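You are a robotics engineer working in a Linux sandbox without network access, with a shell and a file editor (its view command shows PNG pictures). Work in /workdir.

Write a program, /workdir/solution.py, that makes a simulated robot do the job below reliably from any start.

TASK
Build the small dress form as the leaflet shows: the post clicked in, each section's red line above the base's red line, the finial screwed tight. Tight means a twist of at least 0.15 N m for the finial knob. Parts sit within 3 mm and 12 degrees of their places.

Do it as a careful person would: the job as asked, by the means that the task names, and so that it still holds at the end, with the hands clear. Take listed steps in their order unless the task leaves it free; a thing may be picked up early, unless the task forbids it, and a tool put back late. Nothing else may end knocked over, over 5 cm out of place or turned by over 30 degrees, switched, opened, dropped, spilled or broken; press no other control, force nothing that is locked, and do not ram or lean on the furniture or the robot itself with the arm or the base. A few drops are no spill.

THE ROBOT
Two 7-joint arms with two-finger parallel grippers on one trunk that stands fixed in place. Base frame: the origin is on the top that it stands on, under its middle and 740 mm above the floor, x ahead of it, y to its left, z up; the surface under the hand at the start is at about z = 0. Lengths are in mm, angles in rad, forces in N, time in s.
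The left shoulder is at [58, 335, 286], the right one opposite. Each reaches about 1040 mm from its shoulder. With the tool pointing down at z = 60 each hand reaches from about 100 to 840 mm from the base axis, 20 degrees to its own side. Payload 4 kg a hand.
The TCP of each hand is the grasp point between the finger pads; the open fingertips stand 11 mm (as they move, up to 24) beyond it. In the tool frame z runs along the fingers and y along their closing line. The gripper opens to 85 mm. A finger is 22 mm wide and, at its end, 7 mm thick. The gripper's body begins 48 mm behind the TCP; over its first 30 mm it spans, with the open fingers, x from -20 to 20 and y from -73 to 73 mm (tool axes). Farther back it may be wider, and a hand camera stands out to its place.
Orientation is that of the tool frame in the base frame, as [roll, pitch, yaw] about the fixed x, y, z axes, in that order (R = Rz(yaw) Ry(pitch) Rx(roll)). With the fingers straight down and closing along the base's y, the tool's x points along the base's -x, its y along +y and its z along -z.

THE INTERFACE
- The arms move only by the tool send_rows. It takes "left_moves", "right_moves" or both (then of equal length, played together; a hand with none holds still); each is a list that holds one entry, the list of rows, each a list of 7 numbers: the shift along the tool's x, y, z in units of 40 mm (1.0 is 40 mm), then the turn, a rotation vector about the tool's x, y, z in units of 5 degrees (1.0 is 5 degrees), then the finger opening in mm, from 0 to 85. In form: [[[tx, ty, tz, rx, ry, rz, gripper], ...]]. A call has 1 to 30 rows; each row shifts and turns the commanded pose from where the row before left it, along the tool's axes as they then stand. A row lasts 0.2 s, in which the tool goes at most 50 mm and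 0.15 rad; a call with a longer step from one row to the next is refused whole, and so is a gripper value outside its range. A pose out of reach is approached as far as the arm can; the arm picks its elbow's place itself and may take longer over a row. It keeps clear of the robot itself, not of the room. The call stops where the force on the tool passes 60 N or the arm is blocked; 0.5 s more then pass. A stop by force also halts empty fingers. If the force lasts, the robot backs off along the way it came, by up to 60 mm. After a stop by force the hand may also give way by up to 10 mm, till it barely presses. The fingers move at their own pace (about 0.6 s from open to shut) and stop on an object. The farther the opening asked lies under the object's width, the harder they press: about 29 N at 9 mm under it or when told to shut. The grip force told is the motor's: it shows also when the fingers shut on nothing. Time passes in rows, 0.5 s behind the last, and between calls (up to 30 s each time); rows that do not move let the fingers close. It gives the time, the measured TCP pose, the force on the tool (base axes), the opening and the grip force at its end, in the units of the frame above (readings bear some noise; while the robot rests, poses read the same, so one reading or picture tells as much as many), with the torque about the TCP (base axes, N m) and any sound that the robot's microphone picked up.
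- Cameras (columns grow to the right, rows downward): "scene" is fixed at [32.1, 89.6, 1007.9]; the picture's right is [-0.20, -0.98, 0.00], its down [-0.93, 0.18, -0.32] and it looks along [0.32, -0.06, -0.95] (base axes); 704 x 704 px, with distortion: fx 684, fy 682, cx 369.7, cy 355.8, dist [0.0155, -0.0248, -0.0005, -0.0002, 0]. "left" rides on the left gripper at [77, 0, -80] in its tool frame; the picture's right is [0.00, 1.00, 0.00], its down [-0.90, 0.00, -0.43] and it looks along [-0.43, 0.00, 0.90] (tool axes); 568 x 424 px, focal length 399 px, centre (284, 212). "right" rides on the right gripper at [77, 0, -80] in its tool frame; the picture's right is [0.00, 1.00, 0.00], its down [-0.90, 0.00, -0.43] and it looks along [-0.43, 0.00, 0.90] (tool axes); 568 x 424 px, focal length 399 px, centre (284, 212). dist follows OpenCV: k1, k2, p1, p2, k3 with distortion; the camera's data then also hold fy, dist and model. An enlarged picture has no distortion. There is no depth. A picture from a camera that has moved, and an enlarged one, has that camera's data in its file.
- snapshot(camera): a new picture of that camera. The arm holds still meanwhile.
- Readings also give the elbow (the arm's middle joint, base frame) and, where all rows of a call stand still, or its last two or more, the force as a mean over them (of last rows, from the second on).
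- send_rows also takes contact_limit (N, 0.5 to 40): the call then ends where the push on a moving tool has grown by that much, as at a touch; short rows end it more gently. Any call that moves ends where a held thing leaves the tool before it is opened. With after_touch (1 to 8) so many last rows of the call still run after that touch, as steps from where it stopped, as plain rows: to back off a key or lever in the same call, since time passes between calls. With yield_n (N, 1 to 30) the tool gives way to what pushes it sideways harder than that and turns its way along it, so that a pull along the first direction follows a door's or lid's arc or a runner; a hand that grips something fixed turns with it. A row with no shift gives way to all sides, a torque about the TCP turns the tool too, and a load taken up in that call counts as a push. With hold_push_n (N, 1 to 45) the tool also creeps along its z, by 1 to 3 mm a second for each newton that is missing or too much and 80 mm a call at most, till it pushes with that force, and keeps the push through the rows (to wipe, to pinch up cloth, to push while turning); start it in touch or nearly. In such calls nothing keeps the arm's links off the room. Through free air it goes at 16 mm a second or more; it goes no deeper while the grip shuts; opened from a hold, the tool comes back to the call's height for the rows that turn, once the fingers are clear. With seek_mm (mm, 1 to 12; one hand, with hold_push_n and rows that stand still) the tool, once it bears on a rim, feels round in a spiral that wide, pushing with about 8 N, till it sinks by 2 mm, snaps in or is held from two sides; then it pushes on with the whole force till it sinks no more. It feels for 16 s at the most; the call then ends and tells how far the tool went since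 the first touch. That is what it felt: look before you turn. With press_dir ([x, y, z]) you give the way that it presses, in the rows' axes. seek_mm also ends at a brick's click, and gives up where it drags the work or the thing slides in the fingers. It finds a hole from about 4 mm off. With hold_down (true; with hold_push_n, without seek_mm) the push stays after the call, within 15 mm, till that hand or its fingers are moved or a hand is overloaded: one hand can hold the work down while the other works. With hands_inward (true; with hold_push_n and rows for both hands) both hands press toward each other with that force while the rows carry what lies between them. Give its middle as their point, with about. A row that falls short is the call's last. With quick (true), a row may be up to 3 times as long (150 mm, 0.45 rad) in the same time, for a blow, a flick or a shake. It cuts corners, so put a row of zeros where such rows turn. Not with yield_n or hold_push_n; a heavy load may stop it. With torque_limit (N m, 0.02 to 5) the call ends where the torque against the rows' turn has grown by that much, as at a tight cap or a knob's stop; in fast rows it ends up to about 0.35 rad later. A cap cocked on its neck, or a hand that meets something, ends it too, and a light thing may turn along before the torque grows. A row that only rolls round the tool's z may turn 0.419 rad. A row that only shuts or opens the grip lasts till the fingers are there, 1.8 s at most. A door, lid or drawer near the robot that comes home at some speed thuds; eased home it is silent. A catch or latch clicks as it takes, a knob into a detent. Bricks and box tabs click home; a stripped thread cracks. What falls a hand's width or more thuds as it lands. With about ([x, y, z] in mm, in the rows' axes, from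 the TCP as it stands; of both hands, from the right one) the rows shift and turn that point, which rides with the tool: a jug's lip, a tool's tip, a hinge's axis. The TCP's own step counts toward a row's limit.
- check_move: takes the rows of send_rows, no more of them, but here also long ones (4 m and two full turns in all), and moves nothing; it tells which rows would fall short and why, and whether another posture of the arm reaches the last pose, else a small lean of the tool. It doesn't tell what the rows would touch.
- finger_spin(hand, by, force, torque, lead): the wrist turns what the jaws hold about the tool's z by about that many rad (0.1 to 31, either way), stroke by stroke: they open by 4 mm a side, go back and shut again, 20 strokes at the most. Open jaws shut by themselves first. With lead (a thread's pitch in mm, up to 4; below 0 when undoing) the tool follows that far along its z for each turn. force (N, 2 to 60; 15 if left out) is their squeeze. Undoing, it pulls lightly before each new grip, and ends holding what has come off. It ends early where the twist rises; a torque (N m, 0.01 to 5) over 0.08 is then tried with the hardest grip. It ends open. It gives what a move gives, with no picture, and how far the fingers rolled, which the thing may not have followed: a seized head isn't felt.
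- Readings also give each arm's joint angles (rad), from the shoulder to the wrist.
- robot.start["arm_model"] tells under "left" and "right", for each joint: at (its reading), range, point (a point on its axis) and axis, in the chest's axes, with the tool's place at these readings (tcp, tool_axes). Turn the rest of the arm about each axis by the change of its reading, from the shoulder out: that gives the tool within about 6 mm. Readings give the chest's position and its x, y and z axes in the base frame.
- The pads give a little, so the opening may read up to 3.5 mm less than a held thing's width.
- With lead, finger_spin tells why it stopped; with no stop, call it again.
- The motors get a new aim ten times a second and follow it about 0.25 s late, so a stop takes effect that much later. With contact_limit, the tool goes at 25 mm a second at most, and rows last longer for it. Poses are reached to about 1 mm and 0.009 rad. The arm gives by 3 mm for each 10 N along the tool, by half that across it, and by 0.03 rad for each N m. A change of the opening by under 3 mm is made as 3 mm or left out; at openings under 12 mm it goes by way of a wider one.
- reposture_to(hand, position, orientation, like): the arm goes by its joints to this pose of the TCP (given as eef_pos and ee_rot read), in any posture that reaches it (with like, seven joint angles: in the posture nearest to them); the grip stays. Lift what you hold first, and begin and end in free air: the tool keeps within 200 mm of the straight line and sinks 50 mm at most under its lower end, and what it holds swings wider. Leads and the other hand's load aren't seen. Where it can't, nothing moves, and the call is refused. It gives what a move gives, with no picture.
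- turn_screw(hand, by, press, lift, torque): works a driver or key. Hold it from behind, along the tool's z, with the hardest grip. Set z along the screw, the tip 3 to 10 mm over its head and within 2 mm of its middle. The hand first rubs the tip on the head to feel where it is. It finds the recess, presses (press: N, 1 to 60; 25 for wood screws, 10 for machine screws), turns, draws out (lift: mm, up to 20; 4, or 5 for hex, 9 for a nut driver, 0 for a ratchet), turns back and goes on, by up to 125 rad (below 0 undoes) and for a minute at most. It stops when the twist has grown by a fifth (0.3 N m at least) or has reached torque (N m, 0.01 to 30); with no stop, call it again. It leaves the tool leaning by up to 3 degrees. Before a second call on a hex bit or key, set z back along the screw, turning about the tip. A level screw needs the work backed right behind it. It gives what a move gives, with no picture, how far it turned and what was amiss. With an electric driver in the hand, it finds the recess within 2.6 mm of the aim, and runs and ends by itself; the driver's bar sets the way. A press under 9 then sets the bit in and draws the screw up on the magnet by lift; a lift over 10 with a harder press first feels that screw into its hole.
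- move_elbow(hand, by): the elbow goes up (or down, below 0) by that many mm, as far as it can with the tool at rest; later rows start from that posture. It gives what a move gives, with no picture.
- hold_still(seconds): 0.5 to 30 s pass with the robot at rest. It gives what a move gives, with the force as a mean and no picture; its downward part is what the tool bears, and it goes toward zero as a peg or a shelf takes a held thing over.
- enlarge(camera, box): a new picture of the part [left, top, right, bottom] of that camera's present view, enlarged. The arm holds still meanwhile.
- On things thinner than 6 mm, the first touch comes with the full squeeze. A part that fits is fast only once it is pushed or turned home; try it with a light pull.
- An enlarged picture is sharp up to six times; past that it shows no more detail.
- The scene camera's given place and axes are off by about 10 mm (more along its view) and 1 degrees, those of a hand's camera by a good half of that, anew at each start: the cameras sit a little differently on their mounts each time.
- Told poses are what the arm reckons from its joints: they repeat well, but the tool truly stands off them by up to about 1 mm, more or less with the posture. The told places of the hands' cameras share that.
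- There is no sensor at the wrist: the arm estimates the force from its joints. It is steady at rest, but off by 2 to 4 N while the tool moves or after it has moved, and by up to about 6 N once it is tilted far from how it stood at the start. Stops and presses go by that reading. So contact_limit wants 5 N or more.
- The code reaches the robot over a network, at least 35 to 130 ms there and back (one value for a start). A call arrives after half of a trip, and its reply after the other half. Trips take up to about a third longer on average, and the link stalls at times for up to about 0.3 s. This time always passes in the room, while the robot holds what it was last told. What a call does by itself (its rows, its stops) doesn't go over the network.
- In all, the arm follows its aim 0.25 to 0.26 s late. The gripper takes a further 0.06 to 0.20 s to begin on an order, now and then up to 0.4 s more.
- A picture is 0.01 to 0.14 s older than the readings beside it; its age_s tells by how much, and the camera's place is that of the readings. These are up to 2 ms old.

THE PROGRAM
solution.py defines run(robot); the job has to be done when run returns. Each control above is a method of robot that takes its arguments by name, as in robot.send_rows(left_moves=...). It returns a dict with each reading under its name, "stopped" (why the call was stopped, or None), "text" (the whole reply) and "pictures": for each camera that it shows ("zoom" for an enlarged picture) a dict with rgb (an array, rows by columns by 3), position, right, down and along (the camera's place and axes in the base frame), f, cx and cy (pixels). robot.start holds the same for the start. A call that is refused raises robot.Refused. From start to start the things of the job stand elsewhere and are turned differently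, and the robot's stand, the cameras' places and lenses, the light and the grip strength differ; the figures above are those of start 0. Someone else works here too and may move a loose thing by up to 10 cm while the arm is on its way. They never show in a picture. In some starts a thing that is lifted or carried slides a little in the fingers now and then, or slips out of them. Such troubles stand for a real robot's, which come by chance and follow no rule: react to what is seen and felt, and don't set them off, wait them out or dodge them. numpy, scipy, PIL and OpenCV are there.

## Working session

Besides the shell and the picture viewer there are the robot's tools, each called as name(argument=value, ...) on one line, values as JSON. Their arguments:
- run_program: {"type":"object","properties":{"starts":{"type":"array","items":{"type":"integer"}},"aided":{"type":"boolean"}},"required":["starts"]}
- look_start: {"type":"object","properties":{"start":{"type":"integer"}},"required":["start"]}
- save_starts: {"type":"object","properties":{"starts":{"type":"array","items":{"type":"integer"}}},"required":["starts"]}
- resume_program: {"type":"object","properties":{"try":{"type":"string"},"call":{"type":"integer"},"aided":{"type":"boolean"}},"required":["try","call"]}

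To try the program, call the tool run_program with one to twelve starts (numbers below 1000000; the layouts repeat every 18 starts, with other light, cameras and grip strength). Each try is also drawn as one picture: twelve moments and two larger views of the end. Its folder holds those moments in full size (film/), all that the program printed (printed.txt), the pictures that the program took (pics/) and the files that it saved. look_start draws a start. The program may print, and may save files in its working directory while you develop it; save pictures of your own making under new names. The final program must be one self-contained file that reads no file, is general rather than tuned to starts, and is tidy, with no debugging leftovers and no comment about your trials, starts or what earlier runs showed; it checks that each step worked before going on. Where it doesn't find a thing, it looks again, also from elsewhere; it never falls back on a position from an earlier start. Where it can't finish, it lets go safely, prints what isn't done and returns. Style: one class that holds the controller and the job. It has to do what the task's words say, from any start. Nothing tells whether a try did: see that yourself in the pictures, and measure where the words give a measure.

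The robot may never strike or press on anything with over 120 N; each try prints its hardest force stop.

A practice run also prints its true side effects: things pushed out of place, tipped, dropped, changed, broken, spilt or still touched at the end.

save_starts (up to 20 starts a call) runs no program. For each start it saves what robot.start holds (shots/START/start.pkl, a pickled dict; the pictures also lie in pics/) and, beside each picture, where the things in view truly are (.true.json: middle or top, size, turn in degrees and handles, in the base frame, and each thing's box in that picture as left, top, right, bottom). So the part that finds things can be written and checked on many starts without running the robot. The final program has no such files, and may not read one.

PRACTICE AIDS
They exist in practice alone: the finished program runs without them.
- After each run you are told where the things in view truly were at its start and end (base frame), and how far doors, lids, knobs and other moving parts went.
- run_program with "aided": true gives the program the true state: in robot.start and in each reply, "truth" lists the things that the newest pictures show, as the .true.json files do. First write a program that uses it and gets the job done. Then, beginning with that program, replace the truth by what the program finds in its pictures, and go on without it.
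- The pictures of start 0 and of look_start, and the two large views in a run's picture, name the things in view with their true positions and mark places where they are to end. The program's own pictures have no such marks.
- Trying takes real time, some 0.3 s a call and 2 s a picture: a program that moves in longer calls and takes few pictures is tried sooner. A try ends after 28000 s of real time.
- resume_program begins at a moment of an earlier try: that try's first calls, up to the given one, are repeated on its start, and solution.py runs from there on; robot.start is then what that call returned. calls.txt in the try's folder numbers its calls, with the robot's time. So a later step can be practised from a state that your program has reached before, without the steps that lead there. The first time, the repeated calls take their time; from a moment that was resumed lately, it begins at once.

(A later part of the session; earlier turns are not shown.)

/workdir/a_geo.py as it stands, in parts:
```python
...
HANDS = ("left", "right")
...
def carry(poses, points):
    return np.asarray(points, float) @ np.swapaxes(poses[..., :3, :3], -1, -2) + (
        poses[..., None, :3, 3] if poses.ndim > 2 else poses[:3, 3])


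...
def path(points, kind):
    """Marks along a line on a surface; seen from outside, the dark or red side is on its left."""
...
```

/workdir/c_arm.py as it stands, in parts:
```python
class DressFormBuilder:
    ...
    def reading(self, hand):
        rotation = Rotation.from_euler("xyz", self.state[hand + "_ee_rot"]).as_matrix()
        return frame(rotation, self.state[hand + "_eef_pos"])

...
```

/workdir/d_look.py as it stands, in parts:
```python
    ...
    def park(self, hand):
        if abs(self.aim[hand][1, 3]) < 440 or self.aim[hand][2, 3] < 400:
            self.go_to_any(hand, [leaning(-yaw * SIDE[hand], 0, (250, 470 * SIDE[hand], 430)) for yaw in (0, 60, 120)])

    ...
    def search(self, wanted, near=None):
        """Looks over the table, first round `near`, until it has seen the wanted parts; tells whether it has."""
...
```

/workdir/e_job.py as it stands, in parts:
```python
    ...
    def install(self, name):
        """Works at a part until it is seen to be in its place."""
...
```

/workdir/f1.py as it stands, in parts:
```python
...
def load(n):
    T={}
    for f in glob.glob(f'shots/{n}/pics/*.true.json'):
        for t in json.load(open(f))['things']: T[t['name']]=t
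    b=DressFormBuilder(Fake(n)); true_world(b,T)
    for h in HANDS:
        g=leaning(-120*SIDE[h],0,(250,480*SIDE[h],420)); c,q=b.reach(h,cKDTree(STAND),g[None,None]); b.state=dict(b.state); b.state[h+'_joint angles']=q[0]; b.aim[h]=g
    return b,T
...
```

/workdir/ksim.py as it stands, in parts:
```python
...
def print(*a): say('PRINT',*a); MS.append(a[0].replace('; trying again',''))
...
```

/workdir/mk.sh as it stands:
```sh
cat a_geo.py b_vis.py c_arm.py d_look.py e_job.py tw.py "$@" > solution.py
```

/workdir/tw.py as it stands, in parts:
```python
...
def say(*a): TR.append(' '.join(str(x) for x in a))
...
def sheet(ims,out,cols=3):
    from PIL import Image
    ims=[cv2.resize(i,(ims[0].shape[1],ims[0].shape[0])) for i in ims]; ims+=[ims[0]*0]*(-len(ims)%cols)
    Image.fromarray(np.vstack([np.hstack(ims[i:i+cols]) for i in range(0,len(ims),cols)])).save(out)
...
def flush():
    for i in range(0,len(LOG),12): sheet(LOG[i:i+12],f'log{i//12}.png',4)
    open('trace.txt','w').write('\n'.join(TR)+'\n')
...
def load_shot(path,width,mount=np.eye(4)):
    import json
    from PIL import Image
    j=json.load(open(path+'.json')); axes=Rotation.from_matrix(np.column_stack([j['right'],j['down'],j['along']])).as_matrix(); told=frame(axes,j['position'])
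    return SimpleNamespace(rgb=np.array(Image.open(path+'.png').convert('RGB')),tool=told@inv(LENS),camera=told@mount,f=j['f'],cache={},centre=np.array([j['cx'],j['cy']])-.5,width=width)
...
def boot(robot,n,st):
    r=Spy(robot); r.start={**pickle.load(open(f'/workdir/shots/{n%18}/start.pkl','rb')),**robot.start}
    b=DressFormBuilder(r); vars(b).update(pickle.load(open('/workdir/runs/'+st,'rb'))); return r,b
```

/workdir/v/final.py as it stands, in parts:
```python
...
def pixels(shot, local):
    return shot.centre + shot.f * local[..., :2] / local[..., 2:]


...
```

```bash
cd /workdir; grep -v "^    fit" runs/060_start129/trace.txt | cut -c1-210 | head -100
```

```text
[0 t0] install finial
  plan right y0 L155 [ -7.  -0. -13.] w 21.8 40 [ 171.5 -227.1   24.8] tilt 142.0 yaw -161.9
[0 t0] take right finial . . 60
    BASE 1 [221.0, -95.0, 14.0]
PRINT finial: it is no longer where it was; trying again
[7 t2311] recover finial
[14 t2323] locate finial
   -> locate False
[17 t2331] search ['finial'] [ 128. -333.   33.]
[17 t2331] survey [ 260. -333.] 0 ['finial']
    rec finial 3 0.68 [  98.  -602.2   16.1] tilt 142.4 yaw 20.3
   -> survey ['finial']
   -> search True
  plan right y0 L135 [-13.  -0.  12.] w 26.7 45 [ 170.6 -243.2   22.5] tilt 82.0 yaw 150.0
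[28 t2347] take right finial . . 60
    jaws 0 26.4 26.7
[45 t2398] bring . 60
    carry len 378 chord 357 z [86. 95.] max 95 joints 4.4
   -> bring .
[53 t2411] set_down .
    steer True [ 185.19 -251.61   25.09] [0. 0. 0.] [-1.4, 1.7, -0.1]
     ! 55 2417.5 send_rows ['stopped in row 12 (right hand): contact']
     ! 57 2420.7 send_rows ['stopped in row 8 (right hand): contact']
    steer False [ 185.19 -251.61   15.09] [-0.   0.   2.9] [-1.6, 1.4, -0.5]
    release [ 185.19 -251.61   17.97] [-1.6, 1.4, -0.5]
[59 t2424] search ['finial'] [ 185. -252.   20.]
[59 t2424] survey [ 260. -252.] 0 ['finial']
    rec finial 3 0.69 [ 174.9 -242.6   22.6] tilt 76.5 yaw 54.9
   -> survey ['finial']
   -> search True
  plan left y0 L45 [-13.   0.  30.] w 26.7 45 [ 188. -244.   26.] tilt 0.0 yaw -150.0
[74 t2454] take left finial . . 60
    way left 5 1 5 1.5
    jaws 0 26.7 26.7
[96 t2535] bring . 60
    carry len 167 chord 30 z [99. 99.] max 116 joints 8.3
   -> bring .
[108 t2554] set_down .
     ! 109 2555.5 send_rows ['stopped in row 6 (left hand): the held thing left the tool; the commanded pose is now the measured one']
PRINT finial: it slipped out of the fingers; trying again
[109 t2556] recover finial
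    way left 12 3 5 2.3
     ! refused reposture_to it found no way there; nothing moved
[128 t2609] locate finial
   -> locate False
[136 t2631] search ['finial'] [ 188. -244.   44.]
[136 t2631] survey [ 260. -244.] 0 ['finial']
    rec finial 3 0.6 [ 204.2 -236.6   26.8] tilt 1.5 yaw -114.5
   -> survey ['finial']
   -> search True
  plan left y0 L0 [ 0.  0. 28.] w 26.7 45 None
[150 t2655] take left finial . . 30.19999999999999
    jaws 0 26.7 26.8
[167 t2707] bring . 30.19999999999999 .
    carry len 306 chord 248 z [ 97. 302.] max 327 joints 5.7
   -> bring .
[184 t2734] line_up
    way right 12 1 5 1.3
     ! refused reposture_to it found no way there; nothing moved
     ! refused reposture_to it found no way there; nothing moved
    steer True [220.28 -95.28 274.  ] [0. 0. 0.] [1.2, 1.4, -1.3]
    steer True [220.28 -95.28 257.  ] [0. 0. 0.] [0.7, 1.4, -0.4]
   -> line_up True
[200 t2768] screw
     ! 201 2771.2 send_rows ['stopped in row 15 (left hand): contact']
     ! 203 2774.7 send_rows ['stopped in row 8 (left hand): contact']
    steer False [220.28 -95.28 245.8 ] [0. 0. 5.] [1.8, 0.7, 1.2]
[203 t2775] spin left 25 0.21
     ! 204 2838.7 finger_spin ['fingers rolled: 17.104', 'strokes: 6']
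   -> spin False
[204 t2839] spin left 25 0.21
     ! 205 2911.5 finger_spin ['fingers rolled: 15.708', 'strokes: 6']
   -> spin False
[205 t2912] spin left 25 0.21
     ! 206 2950.2 finger_spin ['fingers rolled: 5.166', 'strokes: 4', 'stopped: the twist at the wrist rose to the torque asked for']
   -> spin True
[206 t2950] spin left 3 0.3
     ! 207 2979.6 finger_spin ['fingers rolled: 1.798', 'strokes: 4', 'stopped: it turns too hard, or the strokes slip, at about 0.28 N m']
   -> spin False
   -> screw True
    release [220.93 -93.32 246.82] [1.0, 1.2, -0.8]
[209 t2982] locate finial
   -> locate True
TRUE finial [([221.0, -95.0, 261.0], -105.0, 0)] want [220.3 -95.3 260.8] tilt 0.0 yaw 166.4
DONE ['post', 'hip', 'waist', 'bust', 'shoulder', 'disc', 'finial']
END calls 218 t 3010.6 cpu 203 ['post', 'hip', 'waist', 'bust', 'shoulder', 'disc', 'finial'] {'stand': 47.5, 'arm': 34.6, 'joint': 5.3, 'room': 19.4}
```

View /workdir/runs/060_start129/film.png

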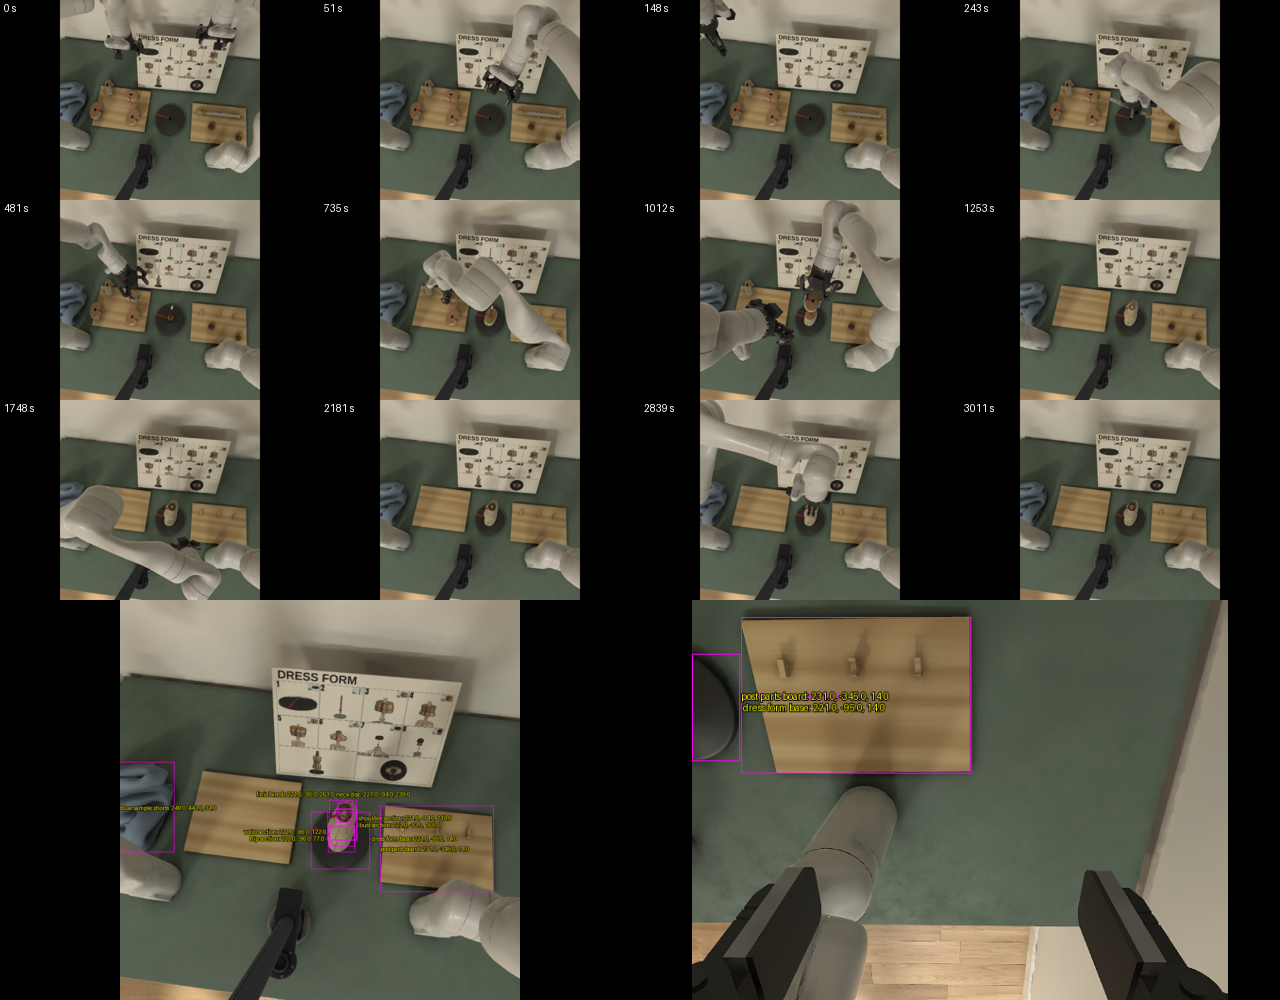

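```bash
cd /workdir && grep -n "finial" runs/059_start129/trace.txt | grep -E "rec |PRINT|take|shove" | cut -c1-160 | head -30; sed -n 680,712p runs/059_start129/calls.txt | tr '\n' ';'
```

```text
22:    rec finial 3 0.36 [ 210.2 -307.2   13.2] tilt 13.4 yaw 165.8
27:    rec finial 3 0.41 [ 210.7 -307.9   12.6] tilt 21.2 yaw 134.0
28:    rec finial 3 0.78 [ 171.1 -444.5   23.2] tilt 92.6 yaw -125.2
254:[611 t1365] take right finial . . 60
272:    rec finial 3 0.81 [ 188.4 -439.7   22.6] tilt 93.0 yaw 149.1
276:[653 t1466] take right finial . . 60
285:PRINT finial: it slipped out of the fingers; trying again
294:    rec finial 3 0.67 [ 120.9 -333.3   22.7] tilt 165.8 yaw -98.4
299:[711 t1596] shove finial
301:PRINT finial: no hand can grip it where it lies; trying again
308:    rec finial 3 0.69 [ 121.  -333.3   22.4] tilt 165.2 yaw -145.4
313:[737 t1681] shove finial
315:PRINT finial: no hand can grip it where it lies; trying again
322:    rec finial 3 0.68 [ 121.  -333.    22.4] tilt 165.2 yaw -107.1
327:[765 t1774] shove finial
329:PRINT finial: no hand can grip it where it lies; trying again
337:    rec finial 3 0.7 [ 120.9 -333.1   22.3] tilt 165.3 yaw -136.8
342:[794 t1867] shove finial
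344:PRINT finial: no hand can grip it where it lies; trying again
351:    rec finial 3 0.7 [ 121.2 -333.2   22.2] tilt 165.3 yaw 80.3
356:[821 t1959] shove finial
358:PRINT finial: no hand can grip it where it lies; trying again
365:    rec finial 3 0.69 [ 120.8 -333.    22.4] tilt 165.4 yaw -48.2
370:[848 t2052] shove finial
372:PRINT finial: no hand can grip it where it lies; trying again
380:    rec finial 3 0.69 [ 121.4 -332.7   20.9] tilt 160.9 yaw -17.8
385:[876 t2144] shove finial
387:PRINT finial: no hand can grip it where it lies; trying again
395:    rec finial 3 0.69 [ 121.7 -332.7   19.5] tilt 158.2 yaw 35.8
400:[905 t2237] shove finial
680 1538.6 s reposture_to;681 1540.7 s reposture_to;682 1542.8 s reposture_to;683 1542.9 s enlarge;684 1547.3 s reposture_to;685 1550.8 s reposture_to;686 1554.9 s reposture_to;687 1555.1 s enlarge;688 1559.0 s reposture_to;689 1562.5 s reposture_to;690 1562.6 s enlarge;691 1565.7 s reposture_to;692 1567.8 s reposture_to;693 1571.8 s reposture_to;694 1576.2 s reposture_to;695 1577.4 s send_rows;696 1577.5 s snapshot;697 1578.0 s enlarge;698 1580.7 s reposture_to;699 1583.1 s reposture_to;700 1583.2 s snapshot;701 1583.7 s enlarge;702 1588.0 s reposture_to;703 1590.3 s reposture_to;704 1590.4 s snapshot;705 1590.9 s enlarge;706 1594.3 s reposture_to;707 1596.5 s reposture_to;708 1628.0 s send_rows;709 1629.2 s send_rows;710 1631.0 s send_rows;711 1635.2 s reposture_to;712 1638.0 s reposture_to;
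```

```bash
cd /workdir && cat > p4.py <<'E'
def run(robot):
    import traceback
    r,b=boot(robot,129,'059_start129/state.pkl')
    b.aim={h:b.reading(h) for h in HANDS}; b.opening={h:(85.0 if b.state[h+'_width']>40 else 0.0) for h in HANDS}
    t0=time.process_time()
    try:
        b.last_seen=b.poses.pop('finial'); b.busy='right'; b.search(['finial'],b.last_seen[:3,3])
        b.install('finial'); say('DONE',b.built)
        for h in HANDS: b.park(h)
    except Exception: say(traceback.format_exc())
    finally: say('END calls',r.n,'t',r.t,'cpu',round(time.process_time()-t0),b.built,AUD['min']); flush()
E
sh mk.sh e8.py au.py p4.py
```

```text
(no output)
```

resume_program(try="059_start129", call=707, aided=true)

```text
start 129: the program ran to its end; ended at 3009 s after 661 calls; force stops 0; side effects: none; picture: runs/061_start129/film.png
truly, at the start (base frame, mm): dress form base middle [221.0, -95.0, 14.0], turned 166.0 degrees; hip section middle [214.0, 281.0, 32.0], turned -2.0 degrees; waist section middle [316.0, 118.0, 32.0], turned -99.0 degrees; bust section middle [201.0, 90.0, 30.0], turned -25.0 degrees; shoulder section middle [351.0, 247.0, 33.0], turned 17.0 degrees; neck disc middle [212.0, -306.0, 14.0], turned 145.0 degrees; form post middle [275.0, -344.0, 27.0], turned 1.0 degrees; finial knob middle [171.0, -444.0, 22.0], turned 145.0 degrees; dress form leaflet middle [484.0, -108.0, 133.0], turned -88.0 degrees; torso parts board middle [252.0, 160.0, 5.0], turned -90.0 degrees; post parts board middle [230.0, -345.0, 14.0], turned -89.0 degrees; blue sample shorts middle [249.0, 443.0, 31.0], its own corners (two of the hem, then the upper outer ends) [[208.0, 403.0, 1.0], [335.0, 431.0, 2.0], [300.0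, 480.0, 2.0], [164.0, 490.0, 1.0]], the middle of its top edge [253.0, 551.0, 4.0], 23% lying open
truly, at the end (base frame, mm): dress form base middle [221.0, -95.0, 14.0], turned 166.0 degrees; hip section middle [220.0, -96.0, 77.0], turned 168.0 degrees; waist section middle [221.0, -96.0, 122.0], turned 168.0 degrees; bust section middle [222.0, -93.0, 165.0], turned 168.0 degrees; shoulder section middle [221.0, -94.0, 210.0], turned 169.0 degrees; neck disc middle [221.0, -94.0, 239.0], turned -131.0 degrees; form post middle [221.0, -95.0, 132.0], turned -12.0 degrees; finial knob middle [590.0, -591.0, 17.0], turned 44.0 degrees; post parts board middle [231.0, -345.0, 14.0], turned -89.0 degrees
```

```bash
cd /workdir; cat runs/061_start129/trace.txt | cut -c1-190 | head -90
```

```text
[0 t0] search ['finial'] [ 128. -333.   33.]
[0 t0] survey [ 260. -333.] 0 ['finial']
    BASE 1 [221.0, -95.0, 14.0]
    rec finial 3 0.71 [  98.5 -602.2   17. ] tilt 142.3 yaw 141.8
   -> survey ['finial']
   -> search True
[10 t1613] install finial
  plan right y0 L135 [-13.  -0.  12.] w 26.7 45 [ 170.6 -243.2   22.5] tilt 82.0 yaw 150.0
[11 t1617] take right finial . . 60
    fit 0 approach finial 2 0.86 [ 1.01  0.54 -0.1   0.23 -0.04  0.  ] [  97.5 -602.5   15.4] tilt 142.3 yaw -133.2
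    fit 1 approach finial 4 0.86 [-0.03 -0.01 -0.03 -0.07 -0.05 -0.  ] [  97.4 -602.7   15. ] tilt 142.2 yaw -133.2
    jaws 0 26.7 26.6
    fit 2 check_hold finial 1 0.94 [ 0.16 -0.5   1.17 -3.9   0.26  0.  ] [  98.3 -602.5   73.6] tilt 141.5 yaw -133.2
[28 t1668] bring . 60
    carry len 378 chord 359 z [86. 95.] max 95 joints 4.0
   -> bring .
    fit 3 check_hold finial 1 0.94 [-0.04 -0.54  1.22 -3.59  0.1   0.  ] [ 168.4 -242.4   82.9] tilt 82.0 yaw 149.1
[37 t1681] set_down .
    steer True [ 185.19 -251.61   25.09] [0. 0. 0.] [-0.5, -0.3, -1.2]
     ! 39 1687.7 send_rows ['stopped in row 12 (right hand): contact']
     ! 41 1691.0 send_rows ['stopped in row 8 (right hand): contact']
    steer False [ 185.19 -251.61   15.09] [ 0.  -0.   3.1] [-0.5, 0.7, 0.2]
    release [ 185.19 -251.61   18.17] [-0.5, 0.7, 0.2]
[43 t1694] search ['finial'] [ 185. -252.   20.]
[43 t1694] survey [ 260. -252.] 0 ['finial']
    rec finial 3 0.75 [ 167.6 -252.7   22.6] tilt 78.6 yaw -109.1
   -> survey ['finial']
   -> search True
  plan left y0 L65 [-15.   0.  25.] w 26.7 45 [188.  44.  26.] tilt 0.0 yaw -135.0
[58 t1723] take left finial . . 60
    fit 4 approach finial 2 0.89 [ 0.13 -1.14 -0.67 -0.22  1.2  -0.  ] [ 168.5 -251.9   22.4] tilt 79.7 yaw -146.4
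    fit 5 approach finial 4 0.87 [ 0.19 -0.04 -0.2   0.09  0.08  0.  ] [ 168.7 -251.9   22.2] tilt 80.0 yaw -145.8
    jaws 0 26.7 26.5
    fit 6 check_hold finial 1 0.96 [ 0.76 -0.    0.2  -0.26 -3.1  -0.  ] [ 168.5 -252.2   80.8] tilt 76.6 yaw -154.7
[76 t1774] bring . 60
    carry len 902 chord 306 z [97. 94.] max 188 joints 14.8
    way left 12 4 5 9.0
     ! 86 1796.4 send_rows ['heard: thud', 'stopped in row 4 (left hand): the held thing left the tool; the commanded pose is now the measured one']
PRINT finial: it slipped out of the fingers; trying again
[86 t1796] recover finial
    way left 12 0 6 0.8
    fit 7 recover base 2 0.78 [-0.24 -0.2   1.03 -0.   -0.01 -0.06] [220.6 -95.1  15. ] tilt 0.0 yaw 166.3
[99 t1833] locate finial
   -> locate False
[102 t1844] search ['finial'] [ 354. -380.  163.]
[102 t1844] survey [ 354. -380.] 0 ['finial']
   -> survey []
[105 t1847] survey [ 354. -380.] 90.0 ['finial']
   -> survey []
[110 t1856] survey (400, -330) 0 ['finial']
   -> survey []
[114 t1865] survey (260, -380) 60 ['finial']
   -> survey []
[118 t1872] survey (310, -240) 0 ['finial']
   -> survey []
[122 t1882] survey (300, -520) 0 ['finial']
   -> survey []
[126 t1889] survey (140, -160) 120 ['finial']
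   -> survey []
[130 t1895] survey (270, -60) 90 ['finial']
   -> survey []
[133 t1898] survey (270, 60) -90 ['finial']
   -> survey []
[138 t1911] survey (140, 160) -120 ['finial']
   -> survey []
[142 t1921] survey (310, 240) 0 ['finial']
   -> survey []
[146 t1930] survey (400, 330) 0 ['finial']
   -> survey []
[149 t1934] survey (260, 380) -60 ['finial']
   -> survey []
[153 t1941] survey (300, 520) 0 ['finial']
   -> survey []
   -> search False
PRINT finial: it is nowhere to be seen; trying again
[156 t1946] recover finial
    way left 12 5 6 0.1
    fit 8 recover base 2 0.78 [ 0.09  0.21  1.31 -0.   -0.    0.02] [220.5 -95.3  15.3] tilt 0.0 yaw 166.3
[170 t1979] locate finial
   -> locate False
[174 t1993] search ['finial'] [ 354. -380.  163.]
[174 t1993] survey [ 354. -380.] 0 ['finial']
   -> survey []
[177 t1999] survey [ 354. -380.] 90.0 ['finial']
   -> survey []
[181 t2007] survey (400, -330) 0 ['finial']
   -> survey []
[185 t2016] survey (260, -380) 60 ['finial']
   -> survey []
[189 t2023] survey (310, -240) 0 ['finial']
```

View /workdir/runs/061_start129/film.png

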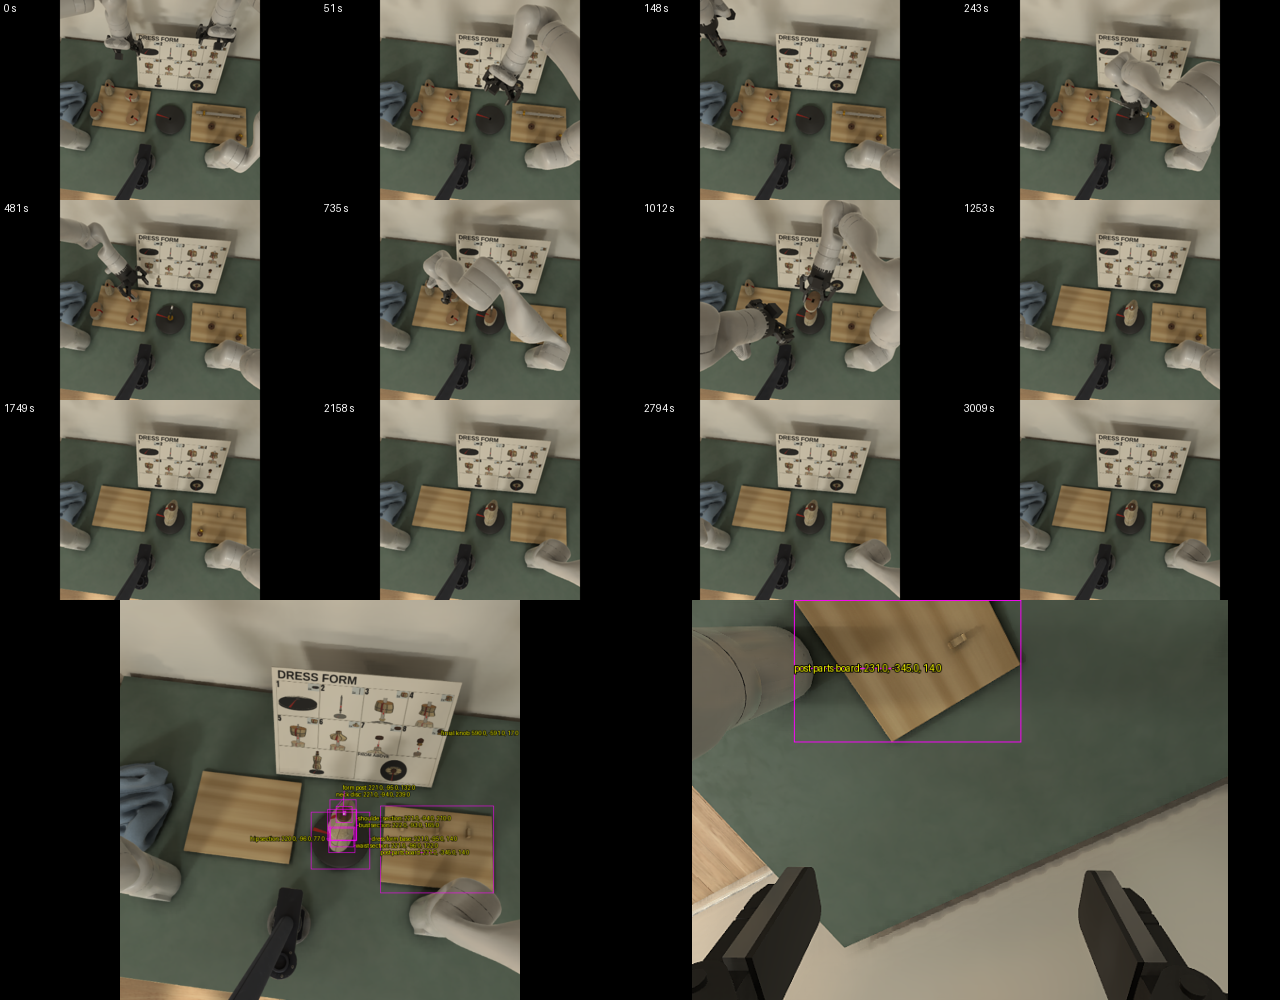

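```bash
cd /workdir && cat b_vis.py; ls runs/061_start129/pics | sed -n 1,60p | tr '\n' ' '; cat off.sh
```

```text
# Finding the parts in pictures

def inside(shape, points, margin=-0.2):
    row = np.interp(points[..., 2], shape.levels, np.arange(len(shape.levels)))
    spoke = np.arctan2(points[..., 1], points[..., 0]) % (2 * np.pi) * SPOKES / (2 * np.pi)
    radius = ndimage.map_coordinates(shape.radii, [row, spoke], order=1, mode="nearest")
    return ((np.hypot(points[..., 0], points[..., 1]) < radius + margin)
            & (points[..., 2] > shape.levels[0] - margin / 2) & (points[..., 2] < shape.height + margin / 2))


def shift(name, pose, other):
    """How far apart two poses of a part put any bit of it."""
    skin = SHAPES[name].skin
    return norm(carry(pose, skin) - carry(other, skin), axis=1).max()


def outline(shape, eye, covers):
    """The edges that show from `eye` past the covers: their points, their normals across the sight, and their kinds."""
    facing = ((eye - shape.points) * shape.normals).sum(-1)
    rim = []
    for a, b in ((np.s_[:-1], np.s_[1:]), (np.s_[:, :-1], np.s_[:, 1:])):
        flips = facing[a] * facing[b] < 0
        share = (facing[a][flips] / (facing[a][flips] - facing[b][flips]))[:, None]
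        rim.append(np.hstack([v[a][flips] * (1 - share) + v[b][flips] * share for v in (shape.points, shape.normals)]))
    rim, marks = np.vstack(rim), shape.marks
    rim = rim[np.hypot(rim[:, 0], rim[:, 1]) > 0.5]
    marks = marks[(marks[:, 6] == ANY) | ((unit(eye - marks[:, :3]) * marks[:, 7:]).sum(1) > 0.3)]
    points = np.vstack([marks[:, :3], rim[:, :3]])
    sight = unit(eye - points)
    across = unit(np.vstack([np.cross(marks[:, 3:6], sight[:len(marks)]), rim[:, 3:]]))
    kinds = np.concatenate([marks[:, 6], np.full(len(rim), ANY)]).astype(int)
    keep = np.unique(np.round(points / 1.2) @ [1, 1e3, 1e6], return_index=True)[1]
    keep = keep[~inside(shape, points[keep, None] + sight[keep, None] * np.geomspace(0.8, 90, 16)[:, None]).any(1)]
    for name, pose in covers:
        lines = points[keep, None] + sight[keep, None] * np.arange(0, 250, 5.0)[:, None]
        keep = keep[~inside(SHAPES[name], carry(inv(pose), lines), 1.5).any(1)]
    return points[keep], across[keep], kinds[keep]


def pixels(shot, local):
    return shot.centre + shot.f * local[..., :2] / local[..., 2:]


def unmasked(shot):
    """Where the picture is not hidden by the hand's own fingers."""
    mask = np.ones(shot.rgb.shape[:2], np.uint8)
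    half, tip = shot.width / 2, tip_reach(shot.width)
    for box in (((-12, 12), (half - 0.5, half + 15), (tip - 45, tip + 1.5)),
                ((-20, 20), (half - 1, half + 35), (-60, tip - 38))):
        for side in (-1, 1):
            corners = carry(inv(shot.camera) @ shot.tool, np.array(list(itertools.product(*box))) * [1, side, 1])
            cv2.fillConvexPoly(mask, cv2.convexHull(pixels(shot, corners).round().astype(np.int32)), 0)
    return mask


def tones(shot, blur):
    """Brightness, redness and yellowness of a picture."""
    if blur not in shot.cache:
        rgb = shot.rgb.astype(np.float32)
        rgb *= 110 / np.percentile(rgb[::4, ::4].mean(2), 70)
        total = rgb.sum(2) + 30
        planes = [np.log(total + 30), 3 * (rgb[..., 0] - rgb[..., 1]) / total, 3 * (rgb[..., 1] - rgb[..., 2]) / total]
        shot.cache[blur] = cv2.GaussianBlur(np.dstack(planes).astype(np.float32), (0, 0), blur)
    return shot.cache[blur]


def match(shape, pose, shot, reach, covers):
    """For each edge point of the shape: how far across it (mm) the picture's edges lie, and how clear they are."""
    to_camera = inv(shot.camera) @ pose
    points, across, kinds = outline(shape, inv(to_camera)[:3, 3], covers)
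    local = carry(to_camera, points)
    uv = pixels(shot, local)
    seen = (local[:, 2] > 20) & (ndimage.map_coordinates(unmasked(shot), uv.T[::-1], order=0) > 0)
    if seen.sum() < 10 + 0.15 * len(seen):
        return None
    points, across, kinds, local, uv = (values[seen] for values in (points, across, kinds, local, uv))
    normal = (across @ to_camera[:3, :3].T)[:, :2]
    flat, scale = unit(normal), shot.f / local[:, 2] / norm(normal, axis=1)
    step = max(0.5, round(reach * np.median(scale) / 6) / 2)
    offsets = np.arange(-14, 15) * step
    where = (uv[:, None] + flat[:, None] * offsets[:, None]).astype(np.float32)
    along = (flat[:, None, ::-1] * [2, -2] * max(step, 1)).astype(np.float32)
    line = np.mean([cv2.remap(tones(shot, max(1.0, 0.8 * step)), where + k * along, None, cv2.INTER_LINEAR,
                              borderMode=cv2.BORDER_REPLICATE) for k in (-1, 0, 1)], 0)
    slope = (line[:, 2:] - line[:, :-2]) * max(1, 1 / step)
    answer = np.choose(kinds[:, None], [norm(slope * [0.6, 2, 2], axis=2), slope[..., 0] * 0.6, -slope[..., 1]])
    before, here, after = answer[:, :-2], np.maximum(answer[:, 1:-1], 0), answer[:, 2:]
    peak = (here > before) & (here >= after)
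    fine = np.where(peak, (before - after) / (2 * np.minimum(before + after - 2 * here, -1e-9)), 0)
    clear = peak * here ** 2 / (here ** 2 + 0.06 ** 2) * np.sqrt(here / answer.max(1, keepdims=True).clip(1e-6))
    jacobian = np.hstack([across, np.cross(points - shape.middle, across)])
    return jacobian, (offsets[2:-2] + fine * step) / scale[:, None], clear


def fit(name, pose, shots, slack, reaches, covers=(), leeway=0.5):
    """Moves a part onto the pictures' edges. `slack` is the doubt in mm and degrees.

    The score, from 0 to 1, is the share of its edges that are found within about `leeway` mm.
    """
    shape, middle = SHAPES[name], frame(at=SHAPES[name].middle)
    start, stiff = pose, 1 / (np.array(slack, float) * np.repeat([1, np.pi / 180], 3)) ** 2
    stiff[5] *= 1e8 if name in ("disc", "finial") else 1
    for reach in reaches:
        found = [m for m in (match(shape, pose, shot, reach, covers) for shot in shots) if m]
        if not found:
            return pose, 0.0
        jacobian, gaps, clear = map(np.vstack, zip(*found))
        drift, change = untwist(inv(start @ middle) @ pose @ middle), np.zeros(6)
        for width in reach * np.array([0.7, 0.5, 0.35, 0.25, 0.2, 0.2]):
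            miss = gaps - (jacobian @ change)[:, None]
            like = clear * np.exp(-0.5 * (miss / width) ** 2)
            weight, miss = like.max(1), miss[np.arange(len(miss)), like.argmax(1)]
            scaled = jacobian.T * weight / (3 * width) ** 2
            change += np.linalg.solve(scaled @ jacobian + np.diag(stiff), scaled @ miss - stiff * (drift + change))
        pose = pose @ middle @ twist(change) @ inv(middle)
    return pose, (clear * np.exp(-0.5 * ((gaps - (jacobian @ change)[:, None]) / leeway) ** 2)).max(1).mean()


def hues(rgb):
    light = np.log(cv2.GaussianBlur(rgb.astype(np.float32), (0, 0), 1.2) + 6)
    red, blue = light[..., 0] - light[..., 1], light[..., 2] - light[..., 1]
    return np.dstack([red + 0.55 * blue, blue, light[..., 1]])


def table_colour(shot):
    """The colour of the table in a wide picture, where it is the greenest of the large areas."""
    colours = hues(shot.rgb).reshape(-1, 3)
    return np.median(colours[colours[:, 0] < np.percentile(colours[:, 0], 10) + 0.05], 0)


def materials(shot, table):
    """The likeliest material at each pixel. Glare takes redness away, and where it is white it counts as paper."""
    colours, glare = hues(shot.rgb) - table, cv2.blur(shot.rgb, (3, 3)) > 249
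    for brightness in (0.3, 1):
        gaps = (colours[..., None, :] - PALETTE[:, :3]) / PALETTE[:, 3:]
        gaps[glare[..., :1] & (gaps[..., 0] < 0), 0] = 0
        labels = (np.log1p(gaps ** 2 @ [1, 1, brightness] / 6) * 4.5 + 0.4 * np.log(PALETTE[:, 3:]).sum(1)).argmin(-1)
        labels[glare[..., 1]] = PAPER
        ground = labels <= WOOD
        if ground.mean() > 0.1:
            colours[..., 2] -= np.median((colours[..., 2] - PALETTE[labels, 2])[ground])
    return cv2.medianBlur(labels.astype(np.uint8), 3)


def labels_at(shot, points):
    last = np.array(shot.labels.shape[::-1]) - 1
    uv = pixels(shot, carry(inv(shot.camera), points)).round().clip(0, last).astype(int)
    return shot.labels[uv[..., 1], uv[..., 0]]


@functools.cache
def rests(name):
    """Every way in which a part can lie, as poses with its middle at the origin, and how high that middle then is."""
    shape = SHAPES[name]
    rolls = np.array([spun(angle, (1, 0, 0)) @ frame(at=-shape.middle) for angle in range(0, 360, 2)])
    heights = -carry(rolls, shape.skin)[..., 2].min(1)
    steady = (heights == ndimage.minimum_filter1d(heights, 17, mode="wrap")) & (heights < 50)
    steady[{"base": 1, "disc": 46, "post": 91, "finial": 91}.get(name, 180):] = False
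    yaws = np.array([spun(angle) for angle in range(0, 360, 4 if name == "post" else 15)])
    return (yaws @ rolls[steady, None]).reshape(-1, 4, 4), np.repeat(heights[steady], len(yaws))


@functools.cache
def layings(name):
    """Poses in which to let go of a part on level ground, the state that each leaves it in, and how unsure that is.

    A section may also be let go at a tilt, to tip onto its foot or roll onto its side; last comes which poses are such.
    """
    (turns, heights), found = rests(name), []
    for rest in turns[heights < 1.5 * heights.min()][::90 if name == "post" else 24]:
        upright = rest[2, 2] > 0.99
        tilts = ([spun(angle, (1, 0, 0)) for angle in (-38, -30, 30, 38)] if upright else
                 [spun(angle) for angle in (-70, -55, 55, 70) if rest[2, 2] > -0.9])
        for yaw in ROUND[::24 if upright and name not in SECTIONS else 2]:
            state = found[-1][1] + 1 if found else 0
            found += [(yaw @ rest @ turned, state, 1.0 - upright, False) for turned in SYMMETRY[name]]
            found += [(yaw @ rest @ tilt, state, 9 - 2 * np.trace(tilt), True) for tilt in tilts if name in SECTIONS]
    poses, states, risks, tilted = map(np.array, zip(*found))
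    poses[:, :3, 3] -= carry(poses, [SHAPES[name].middle])[:, 0]
    poses[:, 2, 3] -= carry(poses, SHAPES[name].skin)[..., 2].min(1)
    return poses, states, risks, tilted


@functools.cache
def patches(name, count):
    """About `count` samples of a part's surface: places, normals, and what each material found there is worth."""
    shape = SHAPES[name]
    telling = shape.paint == (BRASS if name == "post" else SCARLET)
    keep = np.random.default_rng(0).random(len(shape.skin)) < count / len(shape.skin) * np.where(telling, 3, 1)
    worth = np.full((keep.sum(), UNSEEN + 1), -1.0)
    worth[:, [*set(shape.paint), PAPER, UNSEEN, *(LINEN, CORK) * (name == "base")]] = 0
    worth[np.arange(keep.sum()), shape.paint[keep]] = 1
    return shape.skin[keep], shape.outward[keep], worth * len(shape.skin) / count


def likeness(name, poses, shots, count=400):
    """For each pose: how much of the part's visible surface has the right colour less the wrong, and how much shows."""
    points, normals, worth = patches(name, count)
    gain, shown = np.zeros((2, len(poses)))
    for shot in shots:
        eyes = carry(inv(poses), [shot.camera[:3, 3]])[:, 0]
        facing = np.maximum(unit(eyes - SHAPES[name].middle) @ normals.T, 0)
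        found = labels_at(shot, carry(poses, points))
        gain += (facing * worth[np.arange(len(points)), found]).sum(1)
        shown += (facing * (found != UNSEEN)).sum(1) * worth.max()
    return gain, shown


def coloured(name, pose, shots):
    """Whether the pictures show a part's colours where it is taken to be; of the shiny post only the collar counts."""
    if name == "post":
        collar = carry(pose, SHAPES[name].skin[SHAPES[name].paint == BRASS])
        return any((labels_at(shot, collar) == BRASS).mean() > 0.3 for shot in shots)
    (gain,), (shown,) = likeness(name, pose[None], shots, 1500)
    return gain > 0.2 * shown


def rays(shot, uv, height):
    """Where the lines of sight through these pixels cross a level plane."""
    sight = np.column_stack([(uv - shot.centre) / shot.f, np.ones(len(uv))]) @ shot.camera[:3, :3].T
    return shot.camera[:3, 3] + sight * ((height - shot.camera[2, 3]) / np.minimum(sight[:, 2], -1e-3))[:, None]


def table_top(shot):
    """The part of a picture that lies within the table's edges."""
    mask = np.zeros(shot.labels.shape, np.uint8)
    bare = np.argwhere(ndimage.binary_opening(shot.labels == TABLE, np.ones((9, 9))))[:, ::-1]
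    if len(bare):
        cv2.fillConvexPoly(mask, cv2.convexHull(bare.astype(np.int32)), 1)
    return ndimage.maximum_filter(mask, 15) > 0


def places(name, shot, tree, count):
    """Up to `count` places on the table that look like the part from above and that nothing in `tree` hides."""
    shape, (turns, heights) = SHAPES[name], rests(name)
    scale = shot.f / shot.camera[2, 3]
    window, pitch, share = {"base": (2, 12, 0.3), "post": (0.7, 6, 0.5)}.get(name, (0.7, 6, 0.7))
    size, stride = int(window * shape.radii.max() * scale) + 1, int(pitch * scale) + 1
    dense = ndimage.uniform_filter(np.isin(shot.labels, shape.paint).astype(float), size)[::stride, ::stride]
    uv = np.argwhere((dense > share) & table_top(shot)[::stride, ::stride])[:, ::-1] * stride
    spots = rays(shot, uv, 20)
    keep = tree.query(np.linspace(spots, shot.camera[:3, 3], 40), distance_upper_bound=16)[0].min(0) >= 16
    uv, spots, found = uv[keep], spots[keep], []
    if keep.any():
        poses = np.repeat(turns[:, None], len(uv), 1)
        poses[..., :3, 3] += [rays(shot, uv, height + 6) for height in heights]
        gain, shown = np.array([likeness(name, row, [shot], 120) for row in poses]).transpose(1, 0, 2)
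        gain = (gain * (gain > 0.3 * shown)).max(0)
        while gain.max() > 0 and len(found) < count:
            found.append(spots[gain.argmax()])
            gain[norm(spots - found[-1], axis=1) < 1.3 * shape.span] = 0
    return found


def climb(name, pose, shots):
    """Shifts and turns a guess at a part's pose until its colours agree best with the pictures."""
    shape, rng = SHAPES[name], np.random.default_rng(0)
    tilt = 0.7 * (name != "base") / shape.span
    for size in (5, 5, 4, 3, 2.5, 2, 1.5, 1):
        steps = rng.normal(size=(80, 6)) * size * [1, 1, 1, tilt, tilt, 1 / shape.span]
        middle = frame(at=carry(pose, shape.middle))
        gain = likeness(name, np.array([middle @ twist(step) @ inv(middle) @ pose for step in steps]), shots)[0]
        pose = middle @ twist(steps[np.argsort(-gain)[:6]].mean(0)) @ inv(middle) @ pose
    return pose


def proposals(name, place, shots, turns, count):
    """Poses near a place, turned in the ways given and unlike each other, whose colours agree with the pictures."""
    grid = np.array(list(itertools.product(range(-12, 13, 4), range(-12, 13, 4), [6]))) + place * [1, 1, 0]
    poses = np.repeat(turns[:, None], len(grid), 1)
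    poses[..., :3, 3] += grid - carry(turns, SHAPES[name].skin)[..., 2].min(1)[:, None, None] * UP
    tries = np.array([row[likeness(name, row, shots, 120)[0].argmax()] for row in poses])
    chosen = []
    for pose in tries[np.argsort(-likeness(name, tries, shots, 1500)[0])]:
        if len(chosen) < count and all(np.trace(pose[:3, :3].T @ other[:3, :3]) < 2 for other in chosen):
            chosen.append(pose)
    return [climb(name, pose, shots) for pose in chosen]


def rivals(name, pose, shots):
    """Poses that are easily taken for this one."""
    if name == "base":
        turned = pose @ np.array([spun(angle) for angle in range(0, 360, 3)])
        return [turned[likeness(name, turned, shots, 6000)[0].argmax()]]
    if name == "post":
        slid = np.array([lift(up) @ pose @ way @ lift(along) for way in (np.eye(4), lift(223) @ spun(180, (1, 0, 0)))
                         for up in range(-24, 25, 4) for along in range(-40, 41, 4)])
        return slid[np.argsort(-likeness(name, slid, shots, 1500)[0])[:8]]
    return [pose @ spun(180)]


def recognise(name, place, shots, covers, tumbled):
    """The best score and pose of a part near a place: colours propose ways in which it may lie, and edges decide.

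    A part that has tumbled may lean on something, so that it can be turned any way.
    """
    def settle(pose):
        swing = {"base": (2, 2, 8), "post": (8, 8, 0.3)}.get(name, (8, 8, 8))
        pose = fit(name, pose, shots, (5, 5, 5, *swing), (8, 5, 3, 2), covers)[0]
        scores = [fit(name, pose, [shot], (2, 2, 2, 0.7, 0.7, 0.7), (2, 1.5), covers, 0.3)[1] for shot in shots]
        return np.mean([score for score in scores if score] or 0) * coloured(name, pose, shots), pose

    def better(best, poses):
        return max([best, *map(settle, poses)], key=lambda result: result[0])

    turns, count = rests(name)[0], 3
    if tumbled and name not in ("base", "post"):
        turns = [frame(rotation) for rotation in Rotation.random(900, 0).as_matrix()] @ frame(at=-SHAPES[name].middle)
        count = 6
    best = better((-1, None), proposals(name, place, shots, turns, count))
    best = better(best, rivals(name, best[1], shots))
    return better(best, [best[1] @ spun(90)] * (name == "post"))


def bedded(name, pose):
    """A pose as seen from afar, corrected so that the part rests on the table or a board if it nearly does."""
    lowest = carry(pose, SHAPES[name].skin)[:, 2].min()
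    sunk = BOARD * (lowest > BOARD / 2) - lowest
    return lift(sunk * (abs(sunk) < 4 and name != "post")) @ pose

1000_left.json 1000_left.png 1003_left.json 1003_left.png 1007_left.json 1007_left.png 1010_left.json 1010_left.png 1017_zoom.json 1017_zoom.png 1022_zoom.json 1022_zoom.png 1030_right.json 1030_right.png 1034_right.json 1034_right.png 1038_right.json 1038_right.png 1042_right.json 1042_right.png 1046_right.json 1046_right.png 1050_right.json 1050_right.png 1054_right.json 1054_right.png 1057_right.json 1057_right.png 1062_left.json 1062_left.png 1066_left.json 1066_left.png 1070_left.json 1070_left.png 1073_left.json 1073_left.png 1077_left.json 1077_left.png 1080_left.json 1080_left.png 1088_zoom.json 1088_zoom.png 1094_zoom.json 1094_zoom.png 1099_right.json 1099_right.png 1103_right.json 1103_right.png 1107_right.json 1107_right.png 1111_right.json 1111_right.png 1115_right.json 1115_right.png 1119_right.json 1119_right.png 1123_right.json 1123_right.png 1126_right.json 1126_right.png export OMP_NUM_THREADS=1 OPENBLAS_NUM_THREADS=1; cat a_geo.py b_vis.py c_arm.py d_look.py e_job.py tw.py "$1" > off_$$.py && shift && python3 off_$$.py "$@"; rm -f off_$$.py
```

```bash
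cd /workdir && cat > f61.py <<'E'
import glob,os
from PIL import Image
P=np.array([590,-591,17.]); ims=[]
fs=sorted(glob.glob('/workdir/runs/061_start129/pics/*_right.json'),key=lambda f:int(os.path.basename(f).split('_')[0]))
for f in fs:
    n=int(os.path.basename(f).split('_')[0])
    if not 800<n<930: continue
    s=load_shot(f[:-5],85); l=carry(inv(s.camera),P); uv=pixels(s,l)
    if l[2]>0 and (0<uv).all() and (uv<(568,424)).all():
        im=np.ascontiguousarray(s.rgb); cv2.circle(im,tuple(int(x) for x in uv),25,(255,0,0),1); cv2.putText(im,str(n),(5,26),0,.9,(255,255,0),2); ims.append(im); print(n,uv,s.camera[:3,3])
sheet(ims[:4],'v/x.png',2)
st=pickle.load(open('/workdir/runs/059_start129/state.pkl','rb')); r=st['room']; print(r[(r[:,2]>500)&(r[:,1]>0),0].max(), r[:,1].min(), np.unique(r[r[:,2]>500,1].round()).min(), r[(r[:,2]>500)&(r[:,0]<0),1][:2])
E
sh off.sh f61.py
```

```text
826 [532.1  368.85] [169.3  20.5 410.5]
878 [422.26  55.1 ] [ 359.  -380.5  619.9]
883 [477.19 289.39] [ 354.8 -375.2  620. ]
887 [455.55  86.12] [ 405.  -329.9  620.3]
891 [542.09 221.14] [ 262.5 -374.9  620.2]
895 [514.83  26.34] [ 314.7 -240.4  620.4]
899 [329.81  17.92] [ 305.  -519.7  619.6]
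569.1115718291053 -900.0 -900.0 [-721.66 -721.66]
```

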